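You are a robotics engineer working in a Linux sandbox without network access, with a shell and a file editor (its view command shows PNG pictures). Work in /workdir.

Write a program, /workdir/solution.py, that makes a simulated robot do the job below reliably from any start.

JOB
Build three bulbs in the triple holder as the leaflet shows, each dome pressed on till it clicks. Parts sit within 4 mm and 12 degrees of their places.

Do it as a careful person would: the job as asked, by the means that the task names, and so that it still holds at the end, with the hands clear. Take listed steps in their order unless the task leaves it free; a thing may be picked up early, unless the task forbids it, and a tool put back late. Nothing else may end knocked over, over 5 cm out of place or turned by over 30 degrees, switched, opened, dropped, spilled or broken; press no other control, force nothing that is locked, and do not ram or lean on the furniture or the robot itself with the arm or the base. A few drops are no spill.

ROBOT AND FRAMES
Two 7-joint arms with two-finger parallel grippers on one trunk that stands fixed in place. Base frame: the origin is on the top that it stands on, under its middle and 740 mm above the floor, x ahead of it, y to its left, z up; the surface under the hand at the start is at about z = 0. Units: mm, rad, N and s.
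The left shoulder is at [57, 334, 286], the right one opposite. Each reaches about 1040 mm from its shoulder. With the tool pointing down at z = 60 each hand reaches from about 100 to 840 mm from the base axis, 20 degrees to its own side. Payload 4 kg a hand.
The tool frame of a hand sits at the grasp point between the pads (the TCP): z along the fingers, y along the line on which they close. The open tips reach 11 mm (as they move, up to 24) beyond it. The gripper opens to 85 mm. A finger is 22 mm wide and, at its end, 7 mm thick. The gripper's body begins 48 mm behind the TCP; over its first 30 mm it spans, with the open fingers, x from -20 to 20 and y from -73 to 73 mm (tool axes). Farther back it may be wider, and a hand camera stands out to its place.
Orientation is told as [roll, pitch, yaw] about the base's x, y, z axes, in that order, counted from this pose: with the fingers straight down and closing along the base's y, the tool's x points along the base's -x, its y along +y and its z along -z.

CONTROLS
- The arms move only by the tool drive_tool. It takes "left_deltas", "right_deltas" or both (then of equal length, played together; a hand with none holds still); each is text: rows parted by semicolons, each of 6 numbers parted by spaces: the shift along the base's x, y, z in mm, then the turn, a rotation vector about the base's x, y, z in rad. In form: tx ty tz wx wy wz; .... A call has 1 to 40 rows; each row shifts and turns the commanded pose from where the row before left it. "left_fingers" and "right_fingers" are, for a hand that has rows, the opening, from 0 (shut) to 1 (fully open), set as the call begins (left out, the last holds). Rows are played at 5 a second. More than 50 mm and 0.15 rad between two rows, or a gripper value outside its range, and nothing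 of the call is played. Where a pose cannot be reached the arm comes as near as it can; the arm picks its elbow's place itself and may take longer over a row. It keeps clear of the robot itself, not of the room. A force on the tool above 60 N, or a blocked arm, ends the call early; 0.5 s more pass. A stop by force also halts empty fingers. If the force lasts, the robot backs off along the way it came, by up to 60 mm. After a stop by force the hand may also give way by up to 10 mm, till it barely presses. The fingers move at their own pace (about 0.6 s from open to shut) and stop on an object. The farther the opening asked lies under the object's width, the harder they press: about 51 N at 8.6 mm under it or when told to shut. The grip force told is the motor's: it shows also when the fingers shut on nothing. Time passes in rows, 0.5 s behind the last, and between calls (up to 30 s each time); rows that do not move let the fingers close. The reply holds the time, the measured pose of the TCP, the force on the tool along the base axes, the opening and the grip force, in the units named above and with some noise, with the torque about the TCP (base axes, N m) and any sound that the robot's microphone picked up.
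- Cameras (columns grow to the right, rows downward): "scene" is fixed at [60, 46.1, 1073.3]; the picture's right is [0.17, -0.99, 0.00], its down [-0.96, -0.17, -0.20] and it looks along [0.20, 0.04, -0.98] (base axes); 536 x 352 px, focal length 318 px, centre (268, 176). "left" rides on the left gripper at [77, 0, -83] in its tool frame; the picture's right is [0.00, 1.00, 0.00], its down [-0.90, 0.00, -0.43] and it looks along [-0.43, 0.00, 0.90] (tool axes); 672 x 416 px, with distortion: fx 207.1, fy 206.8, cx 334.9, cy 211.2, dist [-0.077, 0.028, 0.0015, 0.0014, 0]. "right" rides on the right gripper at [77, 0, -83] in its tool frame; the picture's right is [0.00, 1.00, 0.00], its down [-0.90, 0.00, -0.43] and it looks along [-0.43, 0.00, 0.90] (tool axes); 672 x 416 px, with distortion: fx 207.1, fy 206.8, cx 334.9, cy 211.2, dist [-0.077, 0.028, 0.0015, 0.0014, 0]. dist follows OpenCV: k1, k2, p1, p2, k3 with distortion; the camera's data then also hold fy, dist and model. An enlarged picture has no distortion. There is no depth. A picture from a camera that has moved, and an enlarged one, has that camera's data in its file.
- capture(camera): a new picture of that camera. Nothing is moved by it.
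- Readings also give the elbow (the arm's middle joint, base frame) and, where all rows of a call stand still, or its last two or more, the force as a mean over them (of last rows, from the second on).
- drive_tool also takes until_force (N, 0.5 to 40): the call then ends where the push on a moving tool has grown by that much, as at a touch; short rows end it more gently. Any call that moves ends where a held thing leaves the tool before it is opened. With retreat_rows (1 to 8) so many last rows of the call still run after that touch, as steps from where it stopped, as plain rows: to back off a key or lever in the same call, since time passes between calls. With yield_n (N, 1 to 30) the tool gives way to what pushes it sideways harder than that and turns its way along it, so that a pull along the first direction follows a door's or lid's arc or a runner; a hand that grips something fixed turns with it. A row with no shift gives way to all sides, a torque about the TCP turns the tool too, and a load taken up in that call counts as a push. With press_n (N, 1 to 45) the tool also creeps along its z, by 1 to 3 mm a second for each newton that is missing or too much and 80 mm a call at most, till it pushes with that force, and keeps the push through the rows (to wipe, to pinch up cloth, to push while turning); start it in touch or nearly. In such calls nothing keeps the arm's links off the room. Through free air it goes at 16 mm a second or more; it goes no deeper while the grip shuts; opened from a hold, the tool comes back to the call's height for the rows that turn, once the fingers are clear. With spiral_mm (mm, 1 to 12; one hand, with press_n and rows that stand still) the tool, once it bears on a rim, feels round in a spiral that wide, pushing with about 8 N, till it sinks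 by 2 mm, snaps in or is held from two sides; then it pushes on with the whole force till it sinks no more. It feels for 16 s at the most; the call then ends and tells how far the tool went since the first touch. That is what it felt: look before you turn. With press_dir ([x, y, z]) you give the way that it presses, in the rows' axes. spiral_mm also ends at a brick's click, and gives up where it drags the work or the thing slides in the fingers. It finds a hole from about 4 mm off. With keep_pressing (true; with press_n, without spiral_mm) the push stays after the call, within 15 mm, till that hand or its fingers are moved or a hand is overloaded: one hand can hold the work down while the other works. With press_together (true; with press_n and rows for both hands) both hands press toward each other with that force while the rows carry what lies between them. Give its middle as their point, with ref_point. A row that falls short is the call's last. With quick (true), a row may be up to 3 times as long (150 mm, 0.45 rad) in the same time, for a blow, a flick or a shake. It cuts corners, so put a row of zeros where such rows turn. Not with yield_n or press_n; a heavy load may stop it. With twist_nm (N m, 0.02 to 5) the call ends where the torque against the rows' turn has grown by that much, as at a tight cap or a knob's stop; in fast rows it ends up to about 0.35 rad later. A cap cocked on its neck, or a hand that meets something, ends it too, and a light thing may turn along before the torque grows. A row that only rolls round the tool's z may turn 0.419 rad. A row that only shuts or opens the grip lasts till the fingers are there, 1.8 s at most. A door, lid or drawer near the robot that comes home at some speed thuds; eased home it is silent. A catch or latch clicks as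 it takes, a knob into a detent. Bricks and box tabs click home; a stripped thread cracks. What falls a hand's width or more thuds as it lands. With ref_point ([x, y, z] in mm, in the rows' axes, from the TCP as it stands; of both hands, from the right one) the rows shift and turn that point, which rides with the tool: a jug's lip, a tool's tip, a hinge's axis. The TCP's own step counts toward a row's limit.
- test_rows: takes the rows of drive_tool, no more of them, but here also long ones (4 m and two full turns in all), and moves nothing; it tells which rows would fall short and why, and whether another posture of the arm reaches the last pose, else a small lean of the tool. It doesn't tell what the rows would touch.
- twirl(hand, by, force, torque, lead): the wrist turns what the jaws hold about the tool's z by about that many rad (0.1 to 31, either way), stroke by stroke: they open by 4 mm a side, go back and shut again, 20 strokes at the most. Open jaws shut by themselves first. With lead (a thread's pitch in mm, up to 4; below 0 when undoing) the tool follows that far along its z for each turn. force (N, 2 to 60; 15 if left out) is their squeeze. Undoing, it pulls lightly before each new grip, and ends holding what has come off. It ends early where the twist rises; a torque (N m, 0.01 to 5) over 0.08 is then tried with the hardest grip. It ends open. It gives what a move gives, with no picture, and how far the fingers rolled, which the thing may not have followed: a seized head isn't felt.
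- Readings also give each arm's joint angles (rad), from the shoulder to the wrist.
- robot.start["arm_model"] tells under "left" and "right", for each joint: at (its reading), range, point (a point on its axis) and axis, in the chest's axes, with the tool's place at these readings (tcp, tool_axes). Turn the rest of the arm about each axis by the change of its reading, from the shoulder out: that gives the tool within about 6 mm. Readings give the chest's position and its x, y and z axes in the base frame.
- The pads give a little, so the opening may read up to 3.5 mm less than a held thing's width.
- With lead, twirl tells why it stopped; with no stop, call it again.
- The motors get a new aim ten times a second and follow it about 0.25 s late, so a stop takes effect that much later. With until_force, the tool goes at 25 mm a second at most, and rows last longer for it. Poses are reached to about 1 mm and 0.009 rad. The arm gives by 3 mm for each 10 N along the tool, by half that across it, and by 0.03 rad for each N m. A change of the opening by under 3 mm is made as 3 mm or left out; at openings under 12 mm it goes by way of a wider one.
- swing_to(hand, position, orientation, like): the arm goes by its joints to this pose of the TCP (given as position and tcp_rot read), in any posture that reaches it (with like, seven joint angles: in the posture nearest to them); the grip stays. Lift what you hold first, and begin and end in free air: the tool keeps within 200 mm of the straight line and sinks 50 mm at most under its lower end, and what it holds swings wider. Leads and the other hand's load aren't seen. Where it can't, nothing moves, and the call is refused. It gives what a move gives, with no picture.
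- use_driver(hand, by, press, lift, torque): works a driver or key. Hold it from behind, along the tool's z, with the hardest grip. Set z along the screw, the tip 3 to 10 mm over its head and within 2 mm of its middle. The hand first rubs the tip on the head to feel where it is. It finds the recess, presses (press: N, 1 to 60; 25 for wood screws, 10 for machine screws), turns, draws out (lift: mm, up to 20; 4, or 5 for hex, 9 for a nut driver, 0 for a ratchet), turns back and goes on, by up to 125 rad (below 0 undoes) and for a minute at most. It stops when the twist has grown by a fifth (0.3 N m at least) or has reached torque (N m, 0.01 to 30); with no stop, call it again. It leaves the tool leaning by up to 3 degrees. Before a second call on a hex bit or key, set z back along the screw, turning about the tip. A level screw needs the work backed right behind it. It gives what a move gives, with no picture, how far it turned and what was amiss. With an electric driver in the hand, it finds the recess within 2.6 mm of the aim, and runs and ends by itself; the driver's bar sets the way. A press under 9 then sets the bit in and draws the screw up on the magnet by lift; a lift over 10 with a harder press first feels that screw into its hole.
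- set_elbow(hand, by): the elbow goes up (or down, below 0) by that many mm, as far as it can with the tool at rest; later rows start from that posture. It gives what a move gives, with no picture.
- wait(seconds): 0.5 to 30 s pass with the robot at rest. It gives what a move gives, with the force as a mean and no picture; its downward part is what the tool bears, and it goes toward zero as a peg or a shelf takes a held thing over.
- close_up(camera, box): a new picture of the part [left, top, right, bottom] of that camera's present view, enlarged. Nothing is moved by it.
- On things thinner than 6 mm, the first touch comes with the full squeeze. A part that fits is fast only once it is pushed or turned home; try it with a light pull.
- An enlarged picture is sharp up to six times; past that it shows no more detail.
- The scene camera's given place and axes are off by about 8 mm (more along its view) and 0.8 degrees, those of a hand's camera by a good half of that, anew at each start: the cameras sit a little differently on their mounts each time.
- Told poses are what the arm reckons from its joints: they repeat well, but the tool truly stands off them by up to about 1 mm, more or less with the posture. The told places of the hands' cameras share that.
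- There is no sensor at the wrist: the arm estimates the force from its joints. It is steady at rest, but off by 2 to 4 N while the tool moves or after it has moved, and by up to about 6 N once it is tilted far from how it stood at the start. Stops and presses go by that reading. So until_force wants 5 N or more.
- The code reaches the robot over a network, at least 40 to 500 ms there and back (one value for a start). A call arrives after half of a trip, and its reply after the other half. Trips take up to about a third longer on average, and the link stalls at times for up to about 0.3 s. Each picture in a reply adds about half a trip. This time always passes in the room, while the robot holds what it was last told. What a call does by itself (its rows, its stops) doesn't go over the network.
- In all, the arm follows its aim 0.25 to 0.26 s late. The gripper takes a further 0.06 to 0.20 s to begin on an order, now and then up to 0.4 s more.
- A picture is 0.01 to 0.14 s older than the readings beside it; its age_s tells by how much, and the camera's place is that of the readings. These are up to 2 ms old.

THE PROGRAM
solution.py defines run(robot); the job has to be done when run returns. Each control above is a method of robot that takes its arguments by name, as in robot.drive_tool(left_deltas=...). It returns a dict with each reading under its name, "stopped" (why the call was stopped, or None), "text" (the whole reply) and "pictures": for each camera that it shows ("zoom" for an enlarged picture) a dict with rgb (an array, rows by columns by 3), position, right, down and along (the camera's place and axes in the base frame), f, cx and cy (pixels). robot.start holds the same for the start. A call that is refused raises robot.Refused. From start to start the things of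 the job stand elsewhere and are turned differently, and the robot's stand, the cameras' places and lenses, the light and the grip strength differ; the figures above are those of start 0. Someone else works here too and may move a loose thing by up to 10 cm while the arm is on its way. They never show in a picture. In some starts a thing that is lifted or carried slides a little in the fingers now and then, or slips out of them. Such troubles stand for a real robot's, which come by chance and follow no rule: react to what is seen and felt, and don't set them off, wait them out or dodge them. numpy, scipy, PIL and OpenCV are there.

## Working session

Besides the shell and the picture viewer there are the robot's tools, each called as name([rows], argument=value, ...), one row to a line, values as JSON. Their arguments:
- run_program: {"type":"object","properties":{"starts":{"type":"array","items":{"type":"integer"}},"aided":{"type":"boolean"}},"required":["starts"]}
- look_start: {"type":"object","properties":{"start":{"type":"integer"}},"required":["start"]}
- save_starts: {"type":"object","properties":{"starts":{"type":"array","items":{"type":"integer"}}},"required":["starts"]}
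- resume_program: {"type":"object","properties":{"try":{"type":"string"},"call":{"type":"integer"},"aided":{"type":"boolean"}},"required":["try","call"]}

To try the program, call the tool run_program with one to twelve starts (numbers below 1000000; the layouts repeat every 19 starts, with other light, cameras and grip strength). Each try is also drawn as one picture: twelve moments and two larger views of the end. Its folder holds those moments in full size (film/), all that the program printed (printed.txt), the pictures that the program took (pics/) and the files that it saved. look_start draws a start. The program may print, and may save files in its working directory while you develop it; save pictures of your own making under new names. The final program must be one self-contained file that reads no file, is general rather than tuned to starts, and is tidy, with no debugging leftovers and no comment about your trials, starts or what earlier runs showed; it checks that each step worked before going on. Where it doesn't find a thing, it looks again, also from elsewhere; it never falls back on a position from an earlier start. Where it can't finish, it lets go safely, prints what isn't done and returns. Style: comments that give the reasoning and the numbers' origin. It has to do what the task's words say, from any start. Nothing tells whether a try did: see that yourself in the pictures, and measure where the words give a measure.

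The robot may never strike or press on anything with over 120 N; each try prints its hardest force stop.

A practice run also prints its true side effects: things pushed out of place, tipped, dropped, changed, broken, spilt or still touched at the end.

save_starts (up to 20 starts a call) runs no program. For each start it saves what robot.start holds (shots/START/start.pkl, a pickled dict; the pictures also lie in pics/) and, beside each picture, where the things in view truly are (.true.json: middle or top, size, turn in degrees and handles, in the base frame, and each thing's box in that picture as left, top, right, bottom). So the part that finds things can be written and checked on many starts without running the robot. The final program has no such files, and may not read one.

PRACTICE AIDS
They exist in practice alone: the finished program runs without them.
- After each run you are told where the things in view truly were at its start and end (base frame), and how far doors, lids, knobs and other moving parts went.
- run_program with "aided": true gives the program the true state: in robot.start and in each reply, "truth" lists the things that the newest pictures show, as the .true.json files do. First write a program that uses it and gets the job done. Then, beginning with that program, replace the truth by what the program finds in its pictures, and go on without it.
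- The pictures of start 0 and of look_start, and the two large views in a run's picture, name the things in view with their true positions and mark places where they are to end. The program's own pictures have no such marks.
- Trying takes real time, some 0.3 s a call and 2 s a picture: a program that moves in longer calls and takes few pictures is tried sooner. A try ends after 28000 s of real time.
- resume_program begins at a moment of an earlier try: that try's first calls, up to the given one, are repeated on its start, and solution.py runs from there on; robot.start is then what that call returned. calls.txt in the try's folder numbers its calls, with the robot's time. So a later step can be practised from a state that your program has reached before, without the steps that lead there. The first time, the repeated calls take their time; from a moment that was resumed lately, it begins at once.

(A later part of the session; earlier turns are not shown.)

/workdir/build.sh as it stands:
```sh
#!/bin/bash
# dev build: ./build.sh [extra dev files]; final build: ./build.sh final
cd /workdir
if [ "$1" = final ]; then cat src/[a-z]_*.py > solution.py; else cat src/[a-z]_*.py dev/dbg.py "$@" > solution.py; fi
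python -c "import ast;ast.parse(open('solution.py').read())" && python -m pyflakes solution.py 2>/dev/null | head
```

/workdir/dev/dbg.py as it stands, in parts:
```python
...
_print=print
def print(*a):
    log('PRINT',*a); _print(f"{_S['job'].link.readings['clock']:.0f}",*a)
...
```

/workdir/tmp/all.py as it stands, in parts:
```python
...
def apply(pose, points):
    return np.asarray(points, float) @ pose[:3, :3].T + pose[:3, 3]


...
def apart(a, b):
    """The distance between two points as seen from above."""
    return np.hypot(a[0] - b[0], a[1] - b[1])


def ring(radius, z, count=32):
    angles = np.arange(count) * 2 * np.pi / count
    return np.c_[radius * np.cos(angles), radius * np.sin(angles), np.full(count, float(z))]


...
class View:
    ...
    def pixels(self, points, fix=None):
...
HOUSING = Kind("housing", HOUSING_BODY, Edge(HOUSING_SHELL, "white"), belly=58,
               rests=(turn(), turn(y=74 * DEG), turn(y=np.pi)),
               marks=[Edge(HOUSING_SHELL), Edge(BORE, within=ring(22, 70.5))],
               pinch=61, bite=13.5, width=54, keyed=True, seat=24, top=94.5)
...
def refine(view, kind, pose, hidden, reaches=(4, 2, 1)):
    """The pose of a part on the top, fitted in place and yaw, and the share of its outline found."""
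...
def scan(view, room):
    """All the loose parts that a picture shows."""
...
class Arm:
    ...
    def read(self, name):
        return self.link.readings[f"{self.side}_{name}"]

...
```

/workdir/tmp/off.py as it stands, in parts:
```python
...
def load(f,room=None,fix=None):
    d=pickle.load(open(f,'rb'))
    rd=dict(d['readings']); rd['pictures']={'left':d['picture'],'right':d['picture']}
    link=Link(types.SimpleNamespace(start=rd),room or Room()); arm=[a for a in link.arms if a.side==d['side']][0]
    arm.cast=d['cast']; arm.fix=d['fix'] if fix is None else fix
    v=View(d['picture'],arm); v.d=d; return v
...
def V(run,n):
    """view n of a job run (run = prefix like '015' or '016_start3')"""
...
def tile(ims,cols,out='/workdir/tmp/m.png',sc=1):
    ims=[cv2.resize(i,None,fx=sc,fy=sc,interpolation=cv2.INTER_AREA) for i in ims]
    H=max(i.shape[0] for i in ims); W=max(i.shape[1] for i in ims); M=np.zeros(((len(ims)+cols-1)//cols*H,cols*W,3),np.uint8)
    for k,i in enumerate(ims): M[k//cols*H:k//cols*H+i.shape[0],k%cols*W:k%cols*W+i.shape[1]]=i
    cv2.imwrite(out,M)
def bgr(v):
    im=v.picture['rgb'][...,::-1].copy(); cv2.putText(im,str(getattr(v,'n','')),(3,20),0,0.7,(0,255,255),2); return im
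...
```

View /workdir/tmp/m.png

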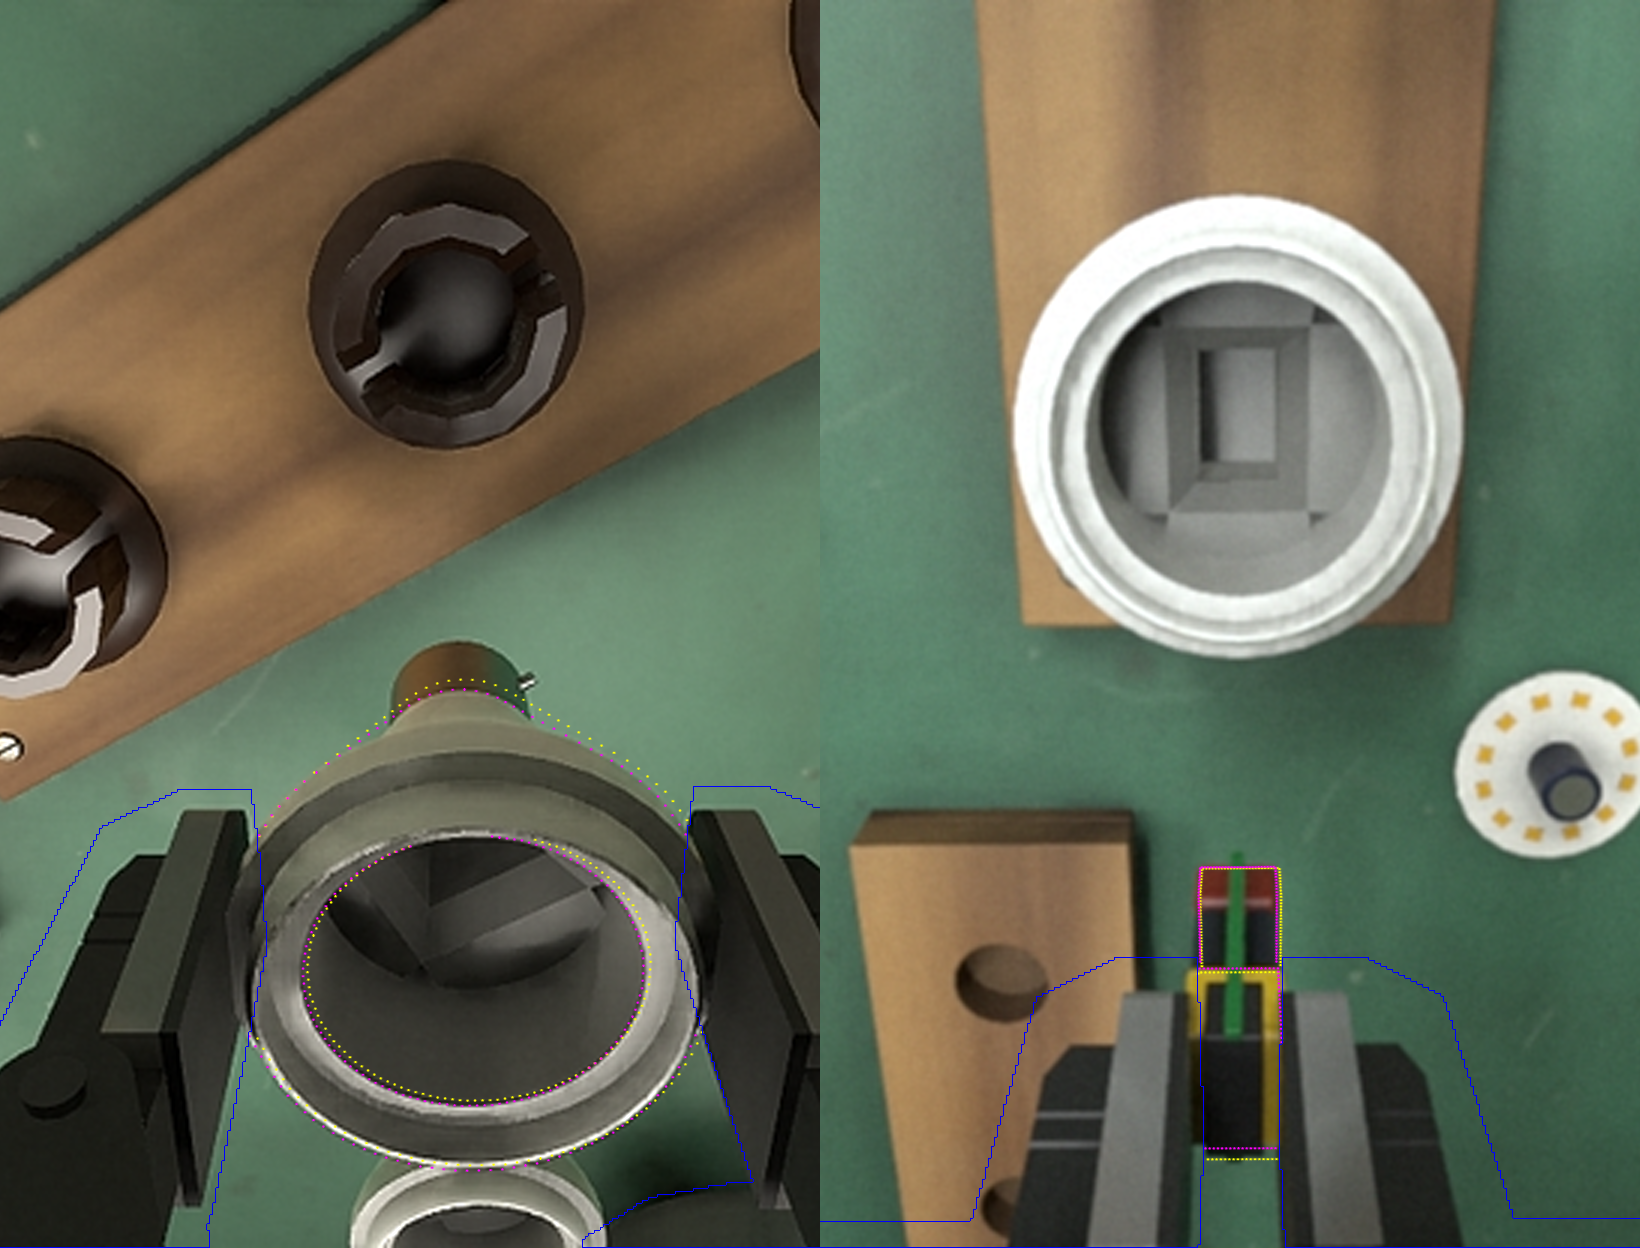

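```bash
cd /workdir; grep -E "\. (drive|swing)" runs/015_start0/log.txt | sed -E 's/F \[[^]]*\]//; s/stopped.*/STOP/' | cut -c1-100 | awk 'NR<=62' ; cat runs/013_start0/log.txt | cut -c1-230; grep -n "swing" runs/015_start0/calls.txt | head -3; cat dev/kin.py | sed -n 1,65p
```

```text
    1.5 . drive r 4  [497.8, -217.5, 410.5]  g 85.2 q3 -0.956   
    3.1 . drive r 5  [359.2, -250.1, 409.6]  g 85.2 q3 -1.025   
    4.3 . drive l 3  [470.7, 271.7, 410.1]  g 85.2 q3 -1.162   
    5.8 . drive l 4  [359.8, 248.3, 410.0]  g 85.2 q3 -1.349   
   14.7 . swing l 1  [359.4, 249.6, 409.5]  g 85.2 q3 -0.618   
   23.7 . swing r 1  [359.2, -249.8, 410.0]  g 85.2 q3 -0.623   
   27.4   . drive l 11  [216.0, 597.6, 409.8]  g 85.2 q3 0.131   
   29.7   . drive r 7  [363.2, -441.6, 337.3]  g 85.2 q3 -0.297   
   32.7   . drive r 6  [162.8, -493.5, 337.5]  g 85.2 q3 0.054   
   37.0   . drive r 13  [362.1, -218.7, 336.9]  g 85.2 q3 -0.712   
   39.5   . drive r 7  [122.6, -168.1, 336.1]  g 85.2 q3 -0.646   
   44.1   . drive r 18  [279.2, -550.1, 410.5]  g 85.2 q3 -0.122   
   48.8   . drive l 20  [122.8, 168.7, 337.8]  g 85.2 q3 -0.635   
   52.0   . drive l 7  [352.3, 130.6, 337.8]  g 85.2 q3 -1.005   
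   55.4   . drive l 8  [264.4, 391.1, 336.2]  g 85.2 q3 -0.363   
   62.3     . drive l 13  [263.9, 79.7, 132.4]  g 85.2 q3 -0.939   
   64.3     . drive l 5  [261.3, -8.8, 246.9]  g 85.2 q3 -1.007   
   69.6     . drive l 21  [364.7, -203.5, 131.5]  g 85.2 q3 -1.269   
   71.2     . drive l 3  [365.5, -113.9, 132.6]  g 85.2 q3 -1.337   
   80.3     . drive l 38  [213.5, 596.1, 409.2]  g 85.2 q3 -1.82   
   84.6     . drive r 17  [262.4, -51.9, 131.1]  g 85.2 q3 -0.92   
   88.9     . drive r 13  [234.5, -37.3, 247.4]  g 85.2 q3 -0.648   
   92.6     . drive r 13  [337.6, -99.8, 130.6]  g 85.2 q3 -0.211   
   99.7     . drive r 30  [298.3, -154.2, 131.1]  g 85.2 q3 -1.246   
  110.9     . drive r 19  [279.1, -549.0, 410.8]  g 85.2 q3 -1.73   
  115.3     . drive l 17  [373.4, 100.8, 132.1]  g 85.2 q3 -2.374   
  117.3   . drive l 3 {'fingers': 0.79} [373.9, 101.1, 132.2]  g 67.2 q3 -2.374   
  119.4   . drive l 3  [439.4, 63.2, 108.4]  g 67.2 q3 -2.492   
  120.5     . drive l 1  [441.3, 64.8, 98.4]  g 67.2 q3 -2.498   
  121.3     . drive l 1  [440.4, 63.5, 97.4]  g 67.2 q3 -2.499   
  122.1     . drive l 1  [440.4, 63.7, 98.5]  g 67.2 q3 -2.496   
  124.1     . drive l 7 {'until_force': 12} [440.5, 64.3, 67.4]  g 67.2 q3 -2.541   
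  124.9     . drive l 1  [440.8, 63.4, 68.4]  g 67.2 q3 -2.545   
  126.5     . drive l 3 {'fingers': 0.0} [441.0, 63.2, 69.0]  g 53.6 q3 -2.543   
  128.9     . drive l 5  [440.8, 63.6, 108.1]  g 53.6 q3 -2.489   
  129.9   . drive l 1  [440.4, 63.6, 129.6]  g 53.6 q3 -2.487   
  131.9   . drive l 7  [253.3, -48.2, 130.0]  g 53.6 q3 -2.412   
  132.8   . drive l 1  [252.1, -48.3, 126.9]  g 53.6 q3 -2.416   
  134.3   . drive l 2  [301.8, -76.5, 126.9]  g 53.6 q3 -2.431   
  135.3     . drive l 2  [300.9, -75.9, 117.4]  g 53.6 q3 -2.435   
  136.1     . drive l 1  [301.0, -77.0, 117.3]  g 53.6 q3 -2.435   
  136.9     . drive l 1  [301.3, -76.5, 117.2]  g 53.6 q3 -2.44   
  137.8     . drive l 1  [301.1, -75.8, 118.0]  g 53.6 q3 -2.438   
  141.8     . drive l 16 {'until_force': 10} [300.8, -75.5, 92.7]  g 53.6 q3 -2.449 STOP
  143.4   . drive l 3 {'fingers': 0.79} [300.8, -75.5, 92.7]  g 67.2 q3 -2.449   
  145.1   . drive l 5  [301.1, -75.4, 127.3]  g 67.2 q3 -2.402   
  146.1   . drive l 2  [252.2, -48.1, 127.4]  g 67.2 q3 -2.391   
  148.9     . drive l 9  [137.3, 87.7, 131.6]  g 67.2 q3 -2.532   
  150.6   . drive l 2  [137.4, 87.9, 171.1]  g 67.2 q3 -2.48   
  152.8   . drive l 8  [138.5, 10.5, 170.1]  g 67.2 q3 -2.426   
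  154.0   . drive l 2  [138.7, 12.0, 107.4]  g 67.2 q3 -2.515   
  155.0     . drive l 1  [137.5, 11.4, 98.0]  g 67.2 q3 -2.527   
  155.8     . drive l 1  [139.0, 12.0, 97.9]  g 67.2 q3 -2.529   
  157.6     . drive l 6 {'until_force': 12} [138.2, 12.6, 68.2]  g 67.2 q3 -2.594   
  158.4     . drive l 1  [138.4, 11.4, 68.4]  g 67.2 q3 -2.587   
  159.2     . drive l 1  [138.4, 12.8, 67.8]  g 67.2 q3 -2.59   
  160.1     . drive l 1  [137.5, 11.3, 67.9]  g 67.2 q3 -2.588   
  160.9     . drive l 1  [138.2, 12.0, 67.8]  g 67.2 q3 -2.595   
  162.5     . drive l 3 {'fingers': 0.0} [138.4, 12.2, 67.8]  g 53.6 q3 -2.594   
  164.1     . drive l 5  [138.4, 12.6, 108.1]  g 53.6 q3 -2.515   
  166.2   . drive l 6  [251.9, -137.4, 125.7]  g 53.6 q3 -2.527   
  167.6   . drive l 2  [300.9, -166.1, 126.2]  g 53.6 q3 -2.513   
5:5 14.7 s swing_to
6:6 23.7 s swing_to

SH={'left':np.array([60,330,285.6]),'right':np.array([60,-330,285.6])}
L1,L2,L3=420.8,314.4,309.5
def wrap(a): return (a+np.pi)%(2*np.pi)-np.pi
def Rz(a): return Rot.from_rotvec([0,0,a]).as_matrix()
def Ry(a): return Rot.from_rotvec([0,a,0]).as_matrix()
def ik(h,p,R,sw=0.):
    w=np.array(p)-L3*R[:,2]-SH[h]; d=np.linalg.norm(w)
    c=(d*d-L1*L1-L2*L2)/(2*L1*L2)
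    if abs(c)>1: return None
    q4=np.arccos(c); u=w/d
    up=np.array([0,0,1.])-u[2]*u; up/=np.linalg.norm(up)
    side=np.cross(up,u)
    al=np.arccos((d*d+L1*L1-L2*L2)/(2*L1*d))
    n=np.cos(sw)*up+np.sin(sw)*side
    e=np.cos(al)*u+np.sin(al)*n
    y=np.cross(n,u); x=np.cross(y,e)
    A=np.c_[x,y,e]
    a1,a2,a3=Rot.from_matrix(A).as_euler('ZYZ')
    B=(A@Ry(q4)).T@R@Rz(np.pi)
    a5,a6,a7=Rot.from_matrix(B).as_euler('ZYZ')
    s=1 if h=='left' else -1
    return np.array([-s*a1,a2,s*a3,q4,s*a5,a6,s*a7])
def swing(b,h,p,R,sw=0.,tag=''):
    q=ik(h,p,R,sw)
    rpy=Rot.from_matrix(R@R0.T).as_euler('xyz')
    try:
        b.r=b.robot.swing_to(hand=h,position=[float(v) for v in p],orientation=[float(v) for v in rpy],like=[float(v) for v in q])
    except b.robot.Refused as e:
        print('REFUSED',tag,p,e); return False
    b.cmd[h]=(np.array(p,float),R); b.brief(h,'swing'+tag); print('   want',q.round(2),'got',b.r[h+'_joint angles'],b.r[h+'_elbow'], extra(b.r))
    return True
def extra(r): return [l for l in r['text'].split('\n') if not l.startswith(('left_','right_','chest','clock'))]
def polar(b,h,p,rel,tag=''):
    """rel: yaw counted from camera-outward"""
    p0,Q=b.cmd[h]; S=SH[h]; p=np.array(p,float)
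    def pol(p): return np.array([np.hypot(*(p-S)[:2]),np.arctan2(p[1]-S[1],p[0]-S[0]),p[2]])
    a,c=pol(p0),pol(p)
    y0=Rot.from_matrix(Q@R0.T).as_euler('xyz')[2]; r0=wrap(y0-a[1]-np.pi)
    L=np.hypot(np.hypot(c[0]-a[0],c[2]-a[2]),max(a[0],c[0])*(c[1]-a[1]))
    n=int(max(np.ceil(L/40),np.ceil(abs(rel-r0+c[1]-a[1])/0.13),1))
    rows=[];pp,QQ=p0,Q
    for k in range(1,n+1):
        t=k/n; m=a+(c-a)*t
        pn=np.array([S[0]+m[0]*np.cos(m[1]),S[1]+m[0]*np.sin(m[1]),m[2]]); Qn=rot(m[1]+np.pi+r0+(rel-r0)*t)
        rows.append(' '.join(f'{v:.5f}' for v in list(pn-pp)+list(Rot.from_matrix(Qn@QQ.T).as_rotvec()))); pp,QQ=pn,Qn
    for k in range(0,n,40):
        b.r=b.robot.drive_tool(**{h+'_deltas':';'.join(rows[k:k+40])})
    b.cmd[h]=(pp,QQ)
    m,M=b.pose(h)
    if np.linalg.norm(m-pp)>4 or Rot.from_matrix(M@QQ.T).magnitude()>0.03: b.cmd[h]=(m,M)
    b.brief(h,f'polar{tag} {p}'); print('   planar',ik(h,pp,QQ).round(2),'got',b.r[h+'_joint angles'],b.r[h+'_elbow'],extra(b.r))
CAM=np.array([77.,0,-83])
def view(b,h,X,off,height,yaw,half,name,hover=None):
    """camera at X+off, at that height; half = half extent in mm"""
    R=rot(yaw); C=np.array([X[0]+off[0],X[1]+off[1],height]); p=C-R@CAM
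    az=np.arctan2(p[1]-SH[h][1],p[0]-SH[h][0]); rel=wrap(yaw-az-np.pi)
    if hover:
        q=b.cmd[h][0]
        if q[2]<hover: b.move(h,(q[0],q[1],hover))
        polar(b,h,(p[0],p[1],max(hover,p[2])),rel)
    polar(b,h,p,rel)
    b.move(h)
    d=np.linalg.norm(C-X)
    b.zoom(h,X,max(35,half*207/d*1.15),name)cat: runs/013_start0/log.txt: No such file or directory
```

```bash
cd /workdir; cat > tmp/sw.py <<'EOF'
import sys,glob,pickle,numpy as np
from scipy.spatial.transform import Rotation
np.set_printoptions(precision=2,suppress=True,linewidth=170)
for f in sorted(glob.glob(f'/workdir/runs/{sys.argv[1]}*/v*.pkl')):
    d=pickle.load(open(f,'rb')); s=d['side']; r=d['readings']
    R=Rotation.from_euler('xyz',r[s+'_tcp_rot']).as_matrix()@np.diag([-1,1,-1]); S=np.array([60,330 if s=='left' else -330,285.6])
    w=np.array(r[s+'_position'])-309.5*R[:,2]-S; u=w/np.linalg.norm(w); up=np.array([0,0,1.])-u[2]*u; up/=np.linalg.norm(up); side=np.cross(up,u)
    e=np.array(r[s+'_elbow'])-S
    print(f[-8:-4],s[0],np.array(r[s+'_position']).round(),'elbow',np.array(r[s+'_elbow']).round(),'swivel %.0f'%np.degrees(np.arctan2(e@side,e@up)),np.array(r[s+'_joint angles']))
EOF
python tmp/sw.py 015; python -c "
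import pickle;d=pickle.load(open('/workdir/shots/0/start.pkl','rb'));print([j['range'] for j in d['arm_model']['left']['joints']] if 'joints' in d['arm_model']['left'] else d['arm_model']['left'])"; grep -i -h "swing\|^left 1\|^right 2" runs/013_start0/printed.txt | head
```

```text
v000 l [471. 272. 322.] elbow [209. 443. 663.] swivel 33 [-0.6   0.47 -1.15  1.49  0.43  1.46  2.58]
v001 r [ 498. -217.  292.] elbow [ 251. -404.  654.] swivel -30 [-0.33  0.52 -0.95  1.44  0.42  1.4   2.52]
v002 r [ 363. -442.  337.] elbow [  70. -345.  706.] swivel -2 [-0.64  0.04 -0.3   1.72  0.01  1.38 -0.18]
v003 r [ 163. -494.  338.] elbow [ -15. -236.  689.] swivel -3 [-0.94 -0.29  0.05  2.    0.01  1.43 -0.06]
v004 r [ 362. -219.  337.] elbow [  80. -344.  706.] swivel -4 [-0.32  0.07 -0.71  1.71  0.05  1.38  0.12]
v005 r [ 123. -168.  336.] elbow [-168. -291.  637.] swivel 50 [-0.2  -0.57 -0.65  2.01 -0.33  1.6   0.15]
v006 l [123. 169. 338.] elbow [-154.  316.  648.] swivel -44 [-0.09 -0.53 -0.64  2.   -0.3   1.58  0.05]
v007 l [352. 131. 338.] elbow [141. 358. 698.] swivel 15 [-0.23  0.22 -1.    1.62  0.18  1.41 -0.79]
v008 l [264. 391. 336.] elbow [-17. 259. 693.] swivel -9 [-0.8  -0.25 -0.36  1.95 -0.09  1.42 -0.07]
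v009 l [264.  80. 132.] elbow [250. 303. 661.] swivel 25 [ 0.18  0.48 -0.94  2.13  0.55  0.8  -0.43]
v010 l [261.  -9. 247.] elbow [226. 284. 670.] swivel 26 [ 0.32  0.43 -1.01  1.73  0.39  1.19 -0.39]
v011 l [ 365. -204.  132.] elbow [379. 111. 451.] swivel 66 [ 0.63  1.18 -1.27  1.05  1.08  1.52  2.06]
v012 l [ 366. -114.  133.] elbow [410. 196. 477.] swivel 65 [ 0.39  1.11 -1.34  1.4   1.08  1.44  1.96]
v013 r [262. -52. 131.] elbow [ 260. -282.  653.] swivel -26 [ 0.27  0.52 -0.92  2.08  0.58  0.82 -0.5 ]
v014 r [234. -37. 247.] elbow [ 132. -300.  699.] swivel -9 [ 0.48  0.2  -0.65  1.89  0.13  1.09 -1.71]
v015 r [ 338. -100.  131.] elbow [ 200. -256.  676.] swivel -6 [ 0.52  0.39 -0.21  2.04  0.11  0.73 -2.89]
v016 r [ 298. -154.  131.] elbow [ 281. -399.  638.] swivel -37 [-0.26  0.59 -1.25  2.21  0.75  0.88  0.11]
v017 l [373. 101. 132.] elbow [139. 130. 648.] swivel -23 [-2.02 -0.53 -2.37  1.94 -0.47  0.87  0.41]
v018 l [439.  63. 108.] elbow [196. 100. 611.] swivel -24 [-2.17 -0.68 -2.49  1.72 -0.5   0.92  0.6 ]
v019 l [252. -48. 127.] elbow [ 51.  93. 634.] swivel -24 [-1.6  -0.59 -2.42  1.84 -0.49  0.9  -0.05]
v020 l [252. -48. 127.] elbow [ 46.  93. 633.] swivel -25 [-1.58 -0.59 -2.39  1.85 -0.5   0.89 -0.04]
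v021 l [137.  88. 132.] elbow [ 32. 239. 696.] swivel -10 [-1.45 -0.22 -2.53  2.34 -0.21  0.63  0.65]
v022 l [139.  12. 107.] elbow [ 14. 156. 667.] swivel -16 [-1.41 -0.43 -2.52  2.16 -0.41  0.66 -0.15]
v023 l [ 252. -137.  126.] elbow [ 64.  51. 601.] swivel -24 [-1.65 -0.72 -2.53  1.55 -0.47  1.03 -0.22]
v024 l [ 251. -137.  127.] elbow [ 59.  50. 601.] swivel -25 [-1.63 -0.72 -2.51  1.55 -0.47  1.03 -0.22]
v025 l [445. 176. 132.] elbow [201. 138. 633.] swivel -26 [-2.27 -0.59 -2.33  1.85 -0.52  0.94  0.18]
v026 l [521. 177. 108.] elbow [271. 159. 607.] swivel -22 [-2.52 -0.69 -2.58  1.65 -0.44  0.93  1.92]
v027 l [273.  62. 126.] elbow [ 57. 126. 654.] swivel -25 [-1.63 -0.49 -2.23  2.09 -0.54  0.81  0.79]
v028 l [272.  62. 126.] elbow [ 52. 121. 651.] swivel -27 [-1.6  -0.51 -2.19  2.09 -0.56  0.83  0.81]
v029 l [272.  62. 128.] elbow [ 52. 120. 651.] swivel -27 [-1.61 -0.51 -2.18  2.09 -0.58  0.84  0.82]
v030 r [ 360. -287.  132.] elbow [ 212. -462.  655.] swivel -30 [-0.67  0.51 -1.09  2.19  0.64  0.81 -0.84]
v031 r [ 440. -288.   94.] elbow [ 303. -510.  579.] swivel -44 [-0.61  0.81 -1.12  2.    0.92  0.96 -0.22]
v032 r [ 299. -220.  162.] elbow [ 256. -494.  620.] swivel -48 [-0.65  0.67 -1.59  2.25  0.79  1.06  0.17]
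v033 r [ 299. -220.  162.] elbow [ 255. -497.  619.] swivel -48 [-0.66  0.67 -1.59  2.25  0.78  1.06  0.17]
v034 l [261. 322. 132.] elbow [ 92. 363. 704.] swivel 6 [-0.64  0.12 -0.73  2.48  0.15  0.58  0.84]
v035 l [301. 233.  94.] elbow [193. 323. 685.] swivel 8 [ 0.09  0.33 -0.35  2.39  0.27  0.45 -0.67]
v036 l [224. 233. 216.] elbow [-16. 335. 700.] swivel -6 [-0.02 -0.17 -0.45  2.32 -0.09  0.99 -0.38]
v037 l [232. 222. 132.] elbow [102. 333. 705.] swivel 5 [ 0.08  0.11 -0.5   2.47  0.09  0.58 -0.13]
v038 r [195. 155. 218.] elbow [  44. -100.  638.] swivel 19 [-1.58 -0.57 -2.63  1.43 -0.29  1.21  0.03]
v039 l [231. 171. 132.] elbow [128. 317. 701.] swivel 7 [ 0.28  0.17 -0.52  2.4   0.15  0.59 -0.39]
v040 l [301. 162.  94.] elbow [205. 282. 678.] swivel 8 [ 0.35  0.38 -0.31  2.29  0.24  0.51 -0.86]
v041 l [235. 200. 217.] elbow [ 19. 342. 704.] swivel -3 [ 0.15 -0.09 -0.44  2.26 -0.04  0.97 -0.04]
v042 r [ 389. -335.  132.] elbow [ 239. -573.  579.] swivel -52 [-0.9   0.81 -1.41  2.11  0.93  1.11 -0.99]
v043 r [ 466. -335.   94.] elbow [ 289. -529.  577.] swivel -42 [-0.69  0.82 -1.07  1.92  0.89  0.97 -1.72]
v044 r [ 400. -296.  218.] elbow [ 204. -518.  634.] swivel -44 [-0.87  0.61 -1.46  1.94  0.66  1.21 -1.36]
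v045 l [ 190. -116.  133.] elbow [206. 135. 629.] swivel 19 [ 0.95  0.62 -0.51  1.69  0.36  0.93 -0.04]
v046 l [ 190. -116.  133.] elbow [206. 135. 629.] swivel 19 [ 0.95  0.62 -0.51  1.69  0.36  0.93 -0.04]
v047 r [ 151. -183.  216.] elbow [ 152. -457.  677.] swivel -27 [-0.84  0.39 -2.17  2.34  0.37  1.07 -0.51]
v048 l [ 185. -110.  133.] elbow [202. 140. 634.] swivel 18 [ 0.96  0.61 -0.52  1.72  0.37  0.91 -0.05]
v049 l [ 185. -110.  133.] elbow [202. 140. 634.] swivel 18 [ 0.96  0.61 -0.52  1.72  0.37  0.91 -0.05]
v050 r [ 146. -177.  215.] elbow [ 151. -451.  679.] swivel -26 [-0.82  0.38 -2.18  2.34  0.36  1.05 -0.52]
v051 l [ 185. -114.  133.] elbow [202. 136. 631.] swivel 19 [ 0.96  0.61 -0.51  1.7   0.37  0.92 -0.06]
v052 l [ 185. -114.  133.] elbow [202. 136. 631.] swivel 19 [ 0.96  0.61 -0.51  1.7   0.37  0.92 -0.06]
v053 r [ 146. -182.  217.] elbow [ 155. -460.  675.] swivel -28 [-0.85  0.4  -2.2   2.35  0.37  1.07 -0.54]
{'at': [-0.59952, 0.47351, -1.15401, 1.48754, 0.43302, 1.45927, 2.58029], 'range': [[-3.05433, 3.05433], [-2.19911, 2.19911], [-3.05433, 3.05433], [0.03491, 2.53073], [-3.05433, 3.05433], [-2.04204, 2.04204], [-3.05433, 3.05433]], 'point': [[60.0, 330.0, -128.3], [57.0, 334.4, 0.0], [132.6, 393.8, 187.3], [208.9, 442.9, 377.2], [381.6, 327.7, 356.9], [470.7, 271.6, 345.3], [470.8, 271.3, 177.8]], 'axis': [[0.0, 0.0, -1.0], [-0.5642, 0.8257, 0.0], [0.3765, 0.2573, 0.89], [0.4436, 0.7933, -0.417], [0.8418, -0.5284, -0.1098], [0.5317, 0.847, 0.0001], [0.0013, -0.0007, -1.0]], 'slides': [False, False, False, False, False, False, False], 'tcp': [471.0, 271.2, 35.8], 'tool_axes': [[-1.0, -0.0007, -0.0013], [-0.0007, 1.0, -0.0007], [0.0013, -0.0007, -1.0]]}
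left 14.9 [359.6, 249.4, 410.3] [-0.143, 0.003, -0.401, 1.527, 0.003, 1.613, 0.002] [58.1, 335.9, 707.1]
right 23.9 [359.4, -249.8, 410.6] [-0.372, 0.01, -0.628, 1.518, 0.003, 1.616, 0.009] [57.9, -336.0, 706.8]
```

```bash
cd /workdir; grep -h "want" runs/00[4-7]*/printed.txt | cut -c1-200 | head -8; sed -n 30,75p runs/015_start0/calls.txt | tr '\n' ';'; cat > dev/p2.py <<'EOF'

def run(robot):
    r=robot.start
    def show(tag,r): _print(tag,r['clock'],r['left_position'],r['left_elbow'],r['left_joint angles'],[l for l in r['text'].split('\n') if not l.startswith(('left_','right_','chest','clock'))])
    show('start',r)
    for by in (60,300,100,-100,300):
        try: show(by,robot.set_elbow(hand='left',by=by))
        except robot.Refused as e: _print(by,e)
EOF
./build.sh dev/p2.py
```

```text
   want [-0.34  0.13 -0.    1.65  0.    1.37  0.34] got [-0.353, 0.126, -0.01, 1.651, 0.0, 1.365, 0.34] [107.0, 352.7, 703.0] []
   want [ 0.    0.08  0.    1.7  -0.    1.36 -0.  ] got [-0.099, 0.082, -0.103, 1.698, 0.007, 1.363, -0.003] [93.0, -338.9, 704.9] []
   want [-0.34  0.13 -0.    1.65  0.    1.37  0.34] got [-0.405, 0.131, -0.077, 1.644, 0.014, 1.368, 0.332] [108.0, 355.7, 703.0] []
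   want [ 0.    0.08  0.    1.7  -0.    1.36 -0.  ] got [-0.117, 0.084, -0.126, 1.698, 0.012, 1.363, -0.012] [94.0, -338.9, 704.9] []
30 55.4 s drive_tool;31 55.5 s capture;32 59.1 s test_rows;33 62.3 s drive_tool;34 62.4 s close_up;35 62.7 s test_rows;36 64.3 s drive_tool;37 64.4 s close_up;38 64.7 s test_rows;39 69.6 s drive_tool;40 69.7 s close_up;41 70.0 s test_rows;42 71.2 s drive_tool;43 71.3 s close_up;44 72.1 s test_rows;45 80.3 s drive_tool;46 80.4 s test_rows;47 84.6 s drive_tool;48 84.7 s close_up;49 85.0 s test_rows;50 88.9 s drive_tool;51 89.0 s close_up;52 89.3 s test_rows;53 92.6 s drive_tool;54 92.7 s close_up;55 93.0 s test_rows;56 99.7 s drive_tool;57 99.8 s close_up;58 106.5 s test_rows;59 110.9 s drive_tool;60 111.0 s test_rows;61 115.3 s drive_tool;62 115.4 s close_up;63 117.3 s drive_tool;64 117.5 s test_rows;65 119.4 s drive_tool;66 119.6 s close_up;67 120.5 s drive_tool;68 121.3 s drive_tool;69 122.1 s drive_tool;70 124.1 s drive_tool;71 124.9 s drive_tool;72 126.5 s drive_tool;73 128.9 s drive_tool;74 129.1 s test_rows;75 129.9 s drive_tool;
```

resume_program(try="015_start0", call=42)

```text
start 0: the program ran to its end; ended at 82 s after 5 calls; force stops 0; side effects: none; picture: runs/016_start0/film.png
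truly, at the start (base frame, mm): bulb housing middle [440.0, 64.0, 35.0], turned 79.0 degrees; lamp driver middle [440.0, -289.0, 19.0], turned -134.0 degrees; diode plate middle [450.0, -43.0, 8.0], turned -94.0 degrees; bulb housing middle [138.0, 12.0, 35.0], turned -98.0 degrees; lamp driver middle [467.0, -334.0, 19.0], turned -51.0 degrees; diode plate middle [367.0, -245.0, 8.0], turned -12.0 degrees; bulb housing middle [521.0, 177.0, 35.0], turned -133.0 degrees; diode plate middle [438.0, -236.0, 8.0], turned 152.0 degrees; bulb dome middle [406.0, -130.0, 16.0], turned 134.0 degrees; bulb dome middle [428.0, 140.0, 16.0], turned -179.0 degrees; bulb dome middle [439.0, 335.0, 16.0], turned 93.0 degrees; leaflet middle [601.0, -101.0, 133.0], turned -91.0 degrees; housing board middle [260.0, 220.0, 11.0], turned -90.0 degrees; driver board block middle [250.0, -350.0, 9.0], turned -90.0 degrees
truly, at the end (base frame, mm): bulb housing middle [440.0, 64.0, 35.0], turned 79.0 degrees; lamp driver middle [440.0, -289.0, 19.0], turned -134.0 degrees; diode plate middle [450.0, -43.0, 8.0], turned -94.0 degrees; bulb housing middle [138.0, 12.0, 35.0], turned -98.0 degrees; lamp driver middle [467.0, -334.0, 19.0], turned -51.0 degrees; diode plate middle [367.0, -245.0, 8.0], turned -12.0 degrees; bulb housing middle [521.0, 177.0, 35.0], turned -133.0 degrees; lamp driver middle [185.0, -191.0, 19.0], turned 170.0 degrees; diode plate middle [438.0, -236.0, 8.0], turned 152.0 degrees; bulb dome middle [406.0, -130.0, 16.0], turned 134.0 degrees; bulb dome middle [428.0, 140.0, 16.0], turned -179.0 degrees; bulb dome middle [439.0, 335.0, 16.0], turned 93.0 degrees; leaflet middle [601.0, -101.0, 133.0], turned -91.0 degrees; driver board block middle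 [250.0, -350.0, 9.0], turned -90.0 degrees; housing board middle [260.0, 220.0, 11.0], turned -90.0 degrees
start 71.2 [365.6, -114.0, 132.5] [410.0, 195.7, 477.0] [0.393, 1.114, -1.337, 1.4, 1.077, 1.436, 1.96] ["left joints allow a turn about the tool's z of: [1.222, -6.283]"]
60 72.7 [366.0, -114.5, 132.1] [364.9, 185.0, 537.0] [0.469, 0.944, -1.016, 1.395, 0.812, 1.25, 2.114] []
300 75.2 [365.9, -114.6, 132.3] [238.0, 122.1, 605.2] [0.883, 0.712, -0.143, 1.415, 0.11, 1.023, 2.615] ['left hand out of reach, approached as far as the arm can: row 1']
100 76.1 [365.9, -114.4, 131.9] [239.0, 122.0, 605.0] [0.883, 0.712, -0.145, 1.415, 0.11, 1.023, 2.615] ['left hand out of reach, approached as far as the arm can: row 1']
-100 78.9 [366.3, -114.3, 131.9] [387.1, 191.1, 511.0] [0.428, 1.019, -1.164, 1.393, 0.935, 1.332, 2.039] []
300 81.8 [365.9, -114.6, 132.2] [231.0, 116.9, 606.1] [0.915, 0.709, -0.089, 1.417, 0.068, 1.021, 2.646] ['left hand out of reach, approached as far as the arm can: row 1']
```

```bash
cd /workdir; cat > tmp/a.py <<'EOF'
exec(open('/workdir/tmp/off.py').read())
ims=[]
for n in (18,26):
    v=V('015',n); p=min(v.room.parts,key=lambda p:apart(p.middle,v.tool[:3,3]))
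    pose,s=refine(v,HOUSING,p.pose,v.robot); print(p.pose[:3,3],pose[:3,3],s)
    im=cv2.resize(bgr(v),None,fx=2,fy=2,interpolation=cv2.INTER_CUBIC)
    for r,z in ((11,0),(12,18),(19,38),(27,58),(27,64),(23.5,70.5),(18.4,66)):
        for uv in v.pixels(apply(p.pose,ring(r,z,48))): cv2.circle(im,tuple(np.round(((uv+.5)*2-.5)*16).astype(int).tolist()),14,(255,0,255),-1,cv2.LINE_AA,4)
    ims.append(im[:,270:1070])
tile(ims,2)
EOF
python tmp/a.py; ls pics start0/pics runs/015_start0/pics | head -20
```

```text
[440.61  63.59   0.  ] [440.73  63.77   0.  ] 0.828125
[521.18 177.02   0.  ] [521.71 176.41   0.  ] 0.953125
pics:

runs/015_start0/pics:
000_left.json
000_left.png
000_right.json
000_right.png
000_scene.json
000_scene.png
015_right.json
015_right.png
018_right.json
018_right.png
022_right.json
022_right.png
025_right.json
025_right.png
031_left.json
031_left.png
035_left.json
```

View /workdir/tmp/m.png

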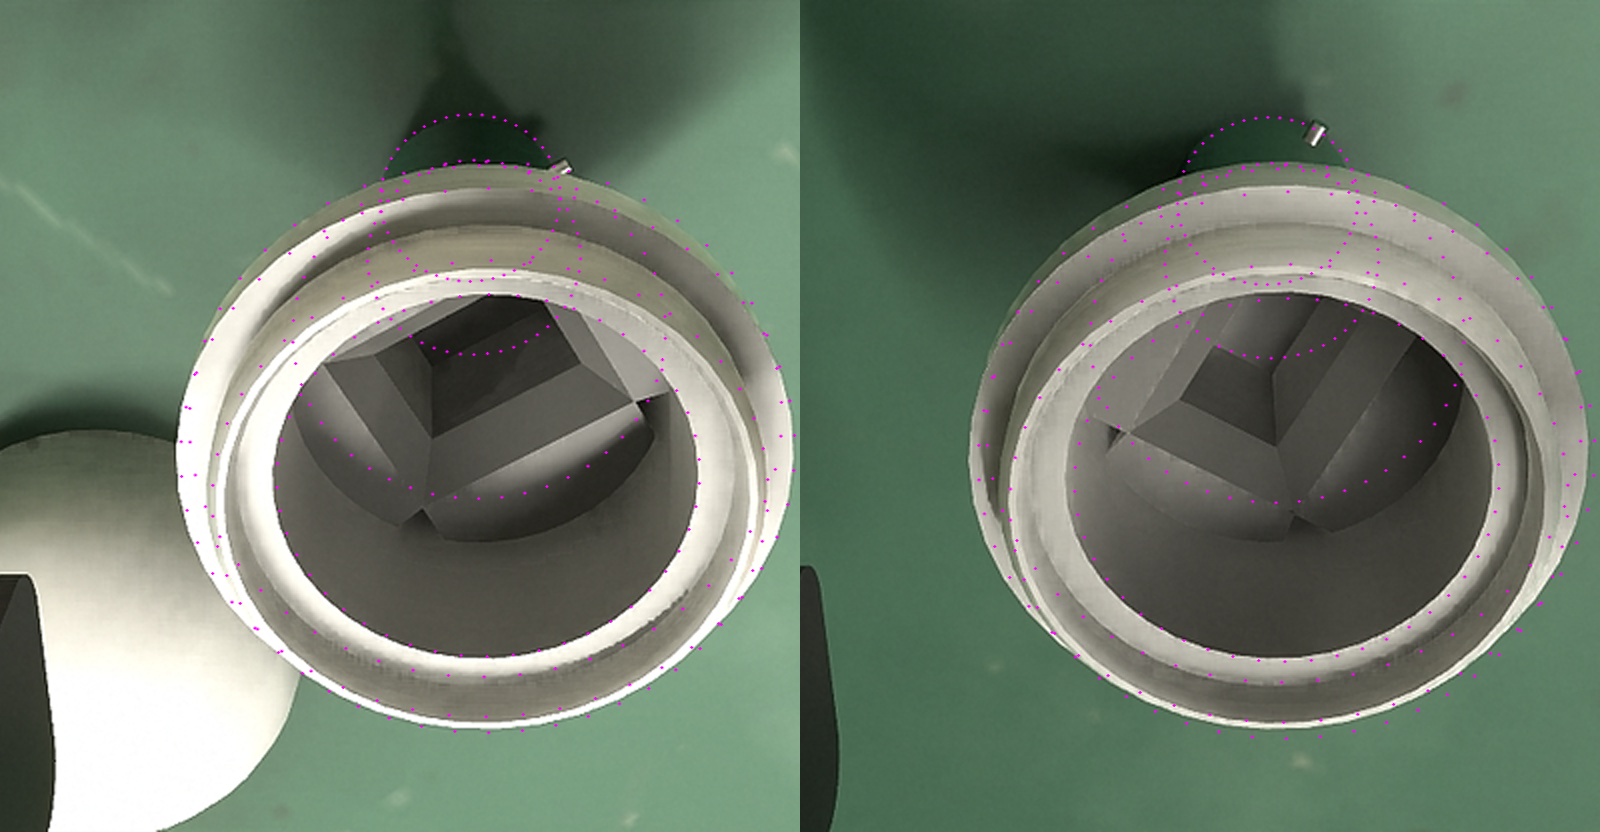

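```bash
cd /workdir; cat > tmp/a.py <<'EOF'
exec(open('/workdir/tmp/off.py').read())
ims=[]
for n in (34,30,45,47,42,43):
    v=V('015',n); ims+= [bgr(v),cv2.cvtColor((v.yellow*255).astype(np.uint8),cv2.COLOR_GRAY2BGR)]
    print(n,[(p.kind.name,p.middle,round(p.score,2)) for p in scan(v,v.room)])
tile(ims,4,sc=.6)
EOF
python tmp/a.py; sed -n '/ 319.[0-9] PRINT/,$p' runs/015_start0/log.txt | grep -v "\. drive" | cut -c1-170 | head -90
```

```text
34 []
30 [('diode plate', array([ 437.35, -235.83,    1.  ]), np.float64(0.71)), ('driver', array([ 465.49, -334.47,   31.  ]), np.float64(0.61)), ('driver', array([ 439.52, -288.99,   31.  ]), np.float64(0.36))]
45 []
47 [('dome', array([ 405.35, -130.32,   11.  ]), np.float64(0.7)), ('diode plate', array([ 438.25, -237.62,    1.  ]), np.float64(0.79)), ('diode plate', array([ 366.43, -246.84,    1.  ]), np.float64(0.79)), ('driver', array([ 464.85, -334.89,   31.  ]), 0.6), ('driver', array([ 184.68, -187.66,   31.  ]), 0.6)]
42 [('diode plate', array([ 436.95, -235.58,    1.  ]), np.float64(0.57)), ('driver', array([ 465.47, -334.47,   31.  ]), np.float64(0.52))]
43 []
  319.3 PRINT Trying again: a driver has moved.
  319.3 recover
  321.3   face [466.2, -334.7, 0.0] 300
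  323.1     -> right  cpu0.1
  323.1   V44 right f 207
  323.1   note_parts (V44)
  323.1     -> None 
                    <diode plate [ 365.  -245.1    1. ] yaw 0 zz 1.00 s0.40 t0.26 o1>
                    <dome [ 404. -129.   11.] yaw -0 zz 1.00 s0.44 t0.22 o1>
                    <driver [ 188.6 -192.9   31. ] yaw 0 zz 1.00 s0.60 t0.19 o1> cpu0.2
  323.1 next_pair driver
  323.1   -> (<driver [ 188.6 -192.9   31. ] yaw 0 zz 1.00 s0.60 t0.19 o1>, 2)  cpu0.0
  323.1 inspect <driver [ 188.6 -192.9   31. ] yaw 0 zz 1.00 s0.60 t0.19 o1>
  323.1   face [188.56, -192.926, 31.0] 215.00
  335.0     -> left  cpu0.2
  335.0   V45 left f 495
  335.0   note_parts (V45)
  335.0     -> None 
 cpu0.1
  335.0   V46 left f 207
  335.0   note_parts (V46)
  335.0     -> None 
                    <diode plate [ 366.9 -247.     1. ] yaw -0 zz 1.00 s0.96 t0.62 o1> cpu0.3
  335.0   !! a driver is not where it was
  335.0 PRINT Trying again: a driver is not where it was.
  335.0 recover
  338.2   face [189.7, -115.7, 0.0] 300
  349.8     -> right  cpu0.2
  349.8   V47 right f 207
  349.8   note_parts (V47)
  349.8     -> None 
                    <driver [ 184.7 -187.7   31. ] yaw 0 zz 1.00 s0.60 t0.48 o1>
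                    <dome [ 405.3 -130.3   11. ] yaw -0 zz 1.00 s0.70 t0.44 o1> cpu0.1
  349.8 next_pair driver
  349.8   -> (<driver [ 184.7 -187.7   31. ] yaw 0 zz 1.00 s0.60 t0.48 o1>, 2)  cpu0.0
  349.8 inspect <driver [ 184.7 -187.7   31. ] yaw 0 zz 1.00 s0.60 t0.48 o1>
  349.8   face [184.68, -187.657, 31.0] 215.00
  362.2     -> left  cpu0.2
  362.2   V48 left f 498
  362.2   note_parts (V48)
  362.2     -> None 
 cpu0.1
  362.2   V49 left f 207
  362.2   note_parts (V49)
  362.2     -> None 
                    <driver [ 185.4 -191.5   31. ] yaw 0 zz 1.00 s0.60 t0.67 o1>
                    <diode plate [ 367.1 -247.6    1. ] yaw -0 zz 1.00 s0.97 t0.60 o1>
                    <diode plate [453.  -44.3   1. ] yaw 0 zz 1.00 s0.87 t0.26 o1> cpu0.3
  362.2   !! a driver is not where it was
  362.2 PRINT Trying again: a driver is not where it was.
  362.2 recover
  365.2   face [184.8, -110.4, 0.0] 300
  376.7     -> right  cpu0.2
  376.7   V50 right f 207
  376.7   note_parts (V50)
  376.7     -> None 
                    <dome [ 405.  -130.1   11. ] yaw -0 zz 1.00 s0.71 t0.43 o1>
                    <diode plate [ 437.9 -237.2    1. ] yaw 0 zz 1.00 s0.78 t0.36 o1> cpu0.1
  376.7 next_pair driver
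  376.7   -> (<driver [ 185.4 -191.5   31. ] yaw 0 zz 1.00 s0.60 t0.60 o1>, 2)  cpu0.0
  376.7 inspect <driver [ 185.4 -191.5   31. ] yaw 0 zz 1.00 s0.60 t0.60 o1>
  376.7   face [185.388, -191.525, 31.0] 215.00
  388.7     -> left  cpu0.2
  388.7   V51 left f 495
  388.7   note_parts (V51)
  388.7     -> None 
 cpu0.1
  388.7   V52 left f 207
  388.7   note_parts (V52)
  388.7     -> None 
                    <driver [ 186.7 -191.7   31. ] yaw 0 zz 1.00 s0.60 t0.67 o1>
                    <diode plate [ 367.3 -247.5    1. ] yaw -0 zz 1.00 s0.96 t0.61 o1>
                    <diode plate [ 440.8 -238.9    1. ] yaw -0 zz 1.00 s0.67 t0.30 o1>
                    <diode plate [452.9 -44.1   1. ] yaw -0 zz 1.00 s0.90 t0.27 o1> cpu0.3
  388.7   !! a driver is not where it was
  388.7 PRINT Trying again: a driver is not where it was.
  388.7 recover
  391.1   face [184.7, -114.3, 0.0] 300
  402.3     -> right  cpu0.2
  402.3   V53 right f 207
  402.3   note_parts (V53)
  402.3     -> None 
                    <dome [ 405.2 -130.2   11. ] yaw -0 zz 1.00 s0.70 t0.43 o1>
                    <diode plate [ 438.  -237.4    1. ] yaw 0 zz 1.00 s0.79 t0.37 o1> cpu0.1
  402.3 next_pair driver
  402.3   -> (<driver [ 186.7 -191.7   31. ] yaw 0 zz 1.00 s0.60 t0.60 o1>, 2)  cpu0.0
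  402.3 inspect <driver [ 186.7 -191.7   31. ] yaw 0 zz 1.00 s0.60 t0.60 o1>
  402.3   face [186.726, -191.707, 31.0] 215.00
  402.3     !! no free way for the right arm
  402.3   !! no free way for the right arm
```

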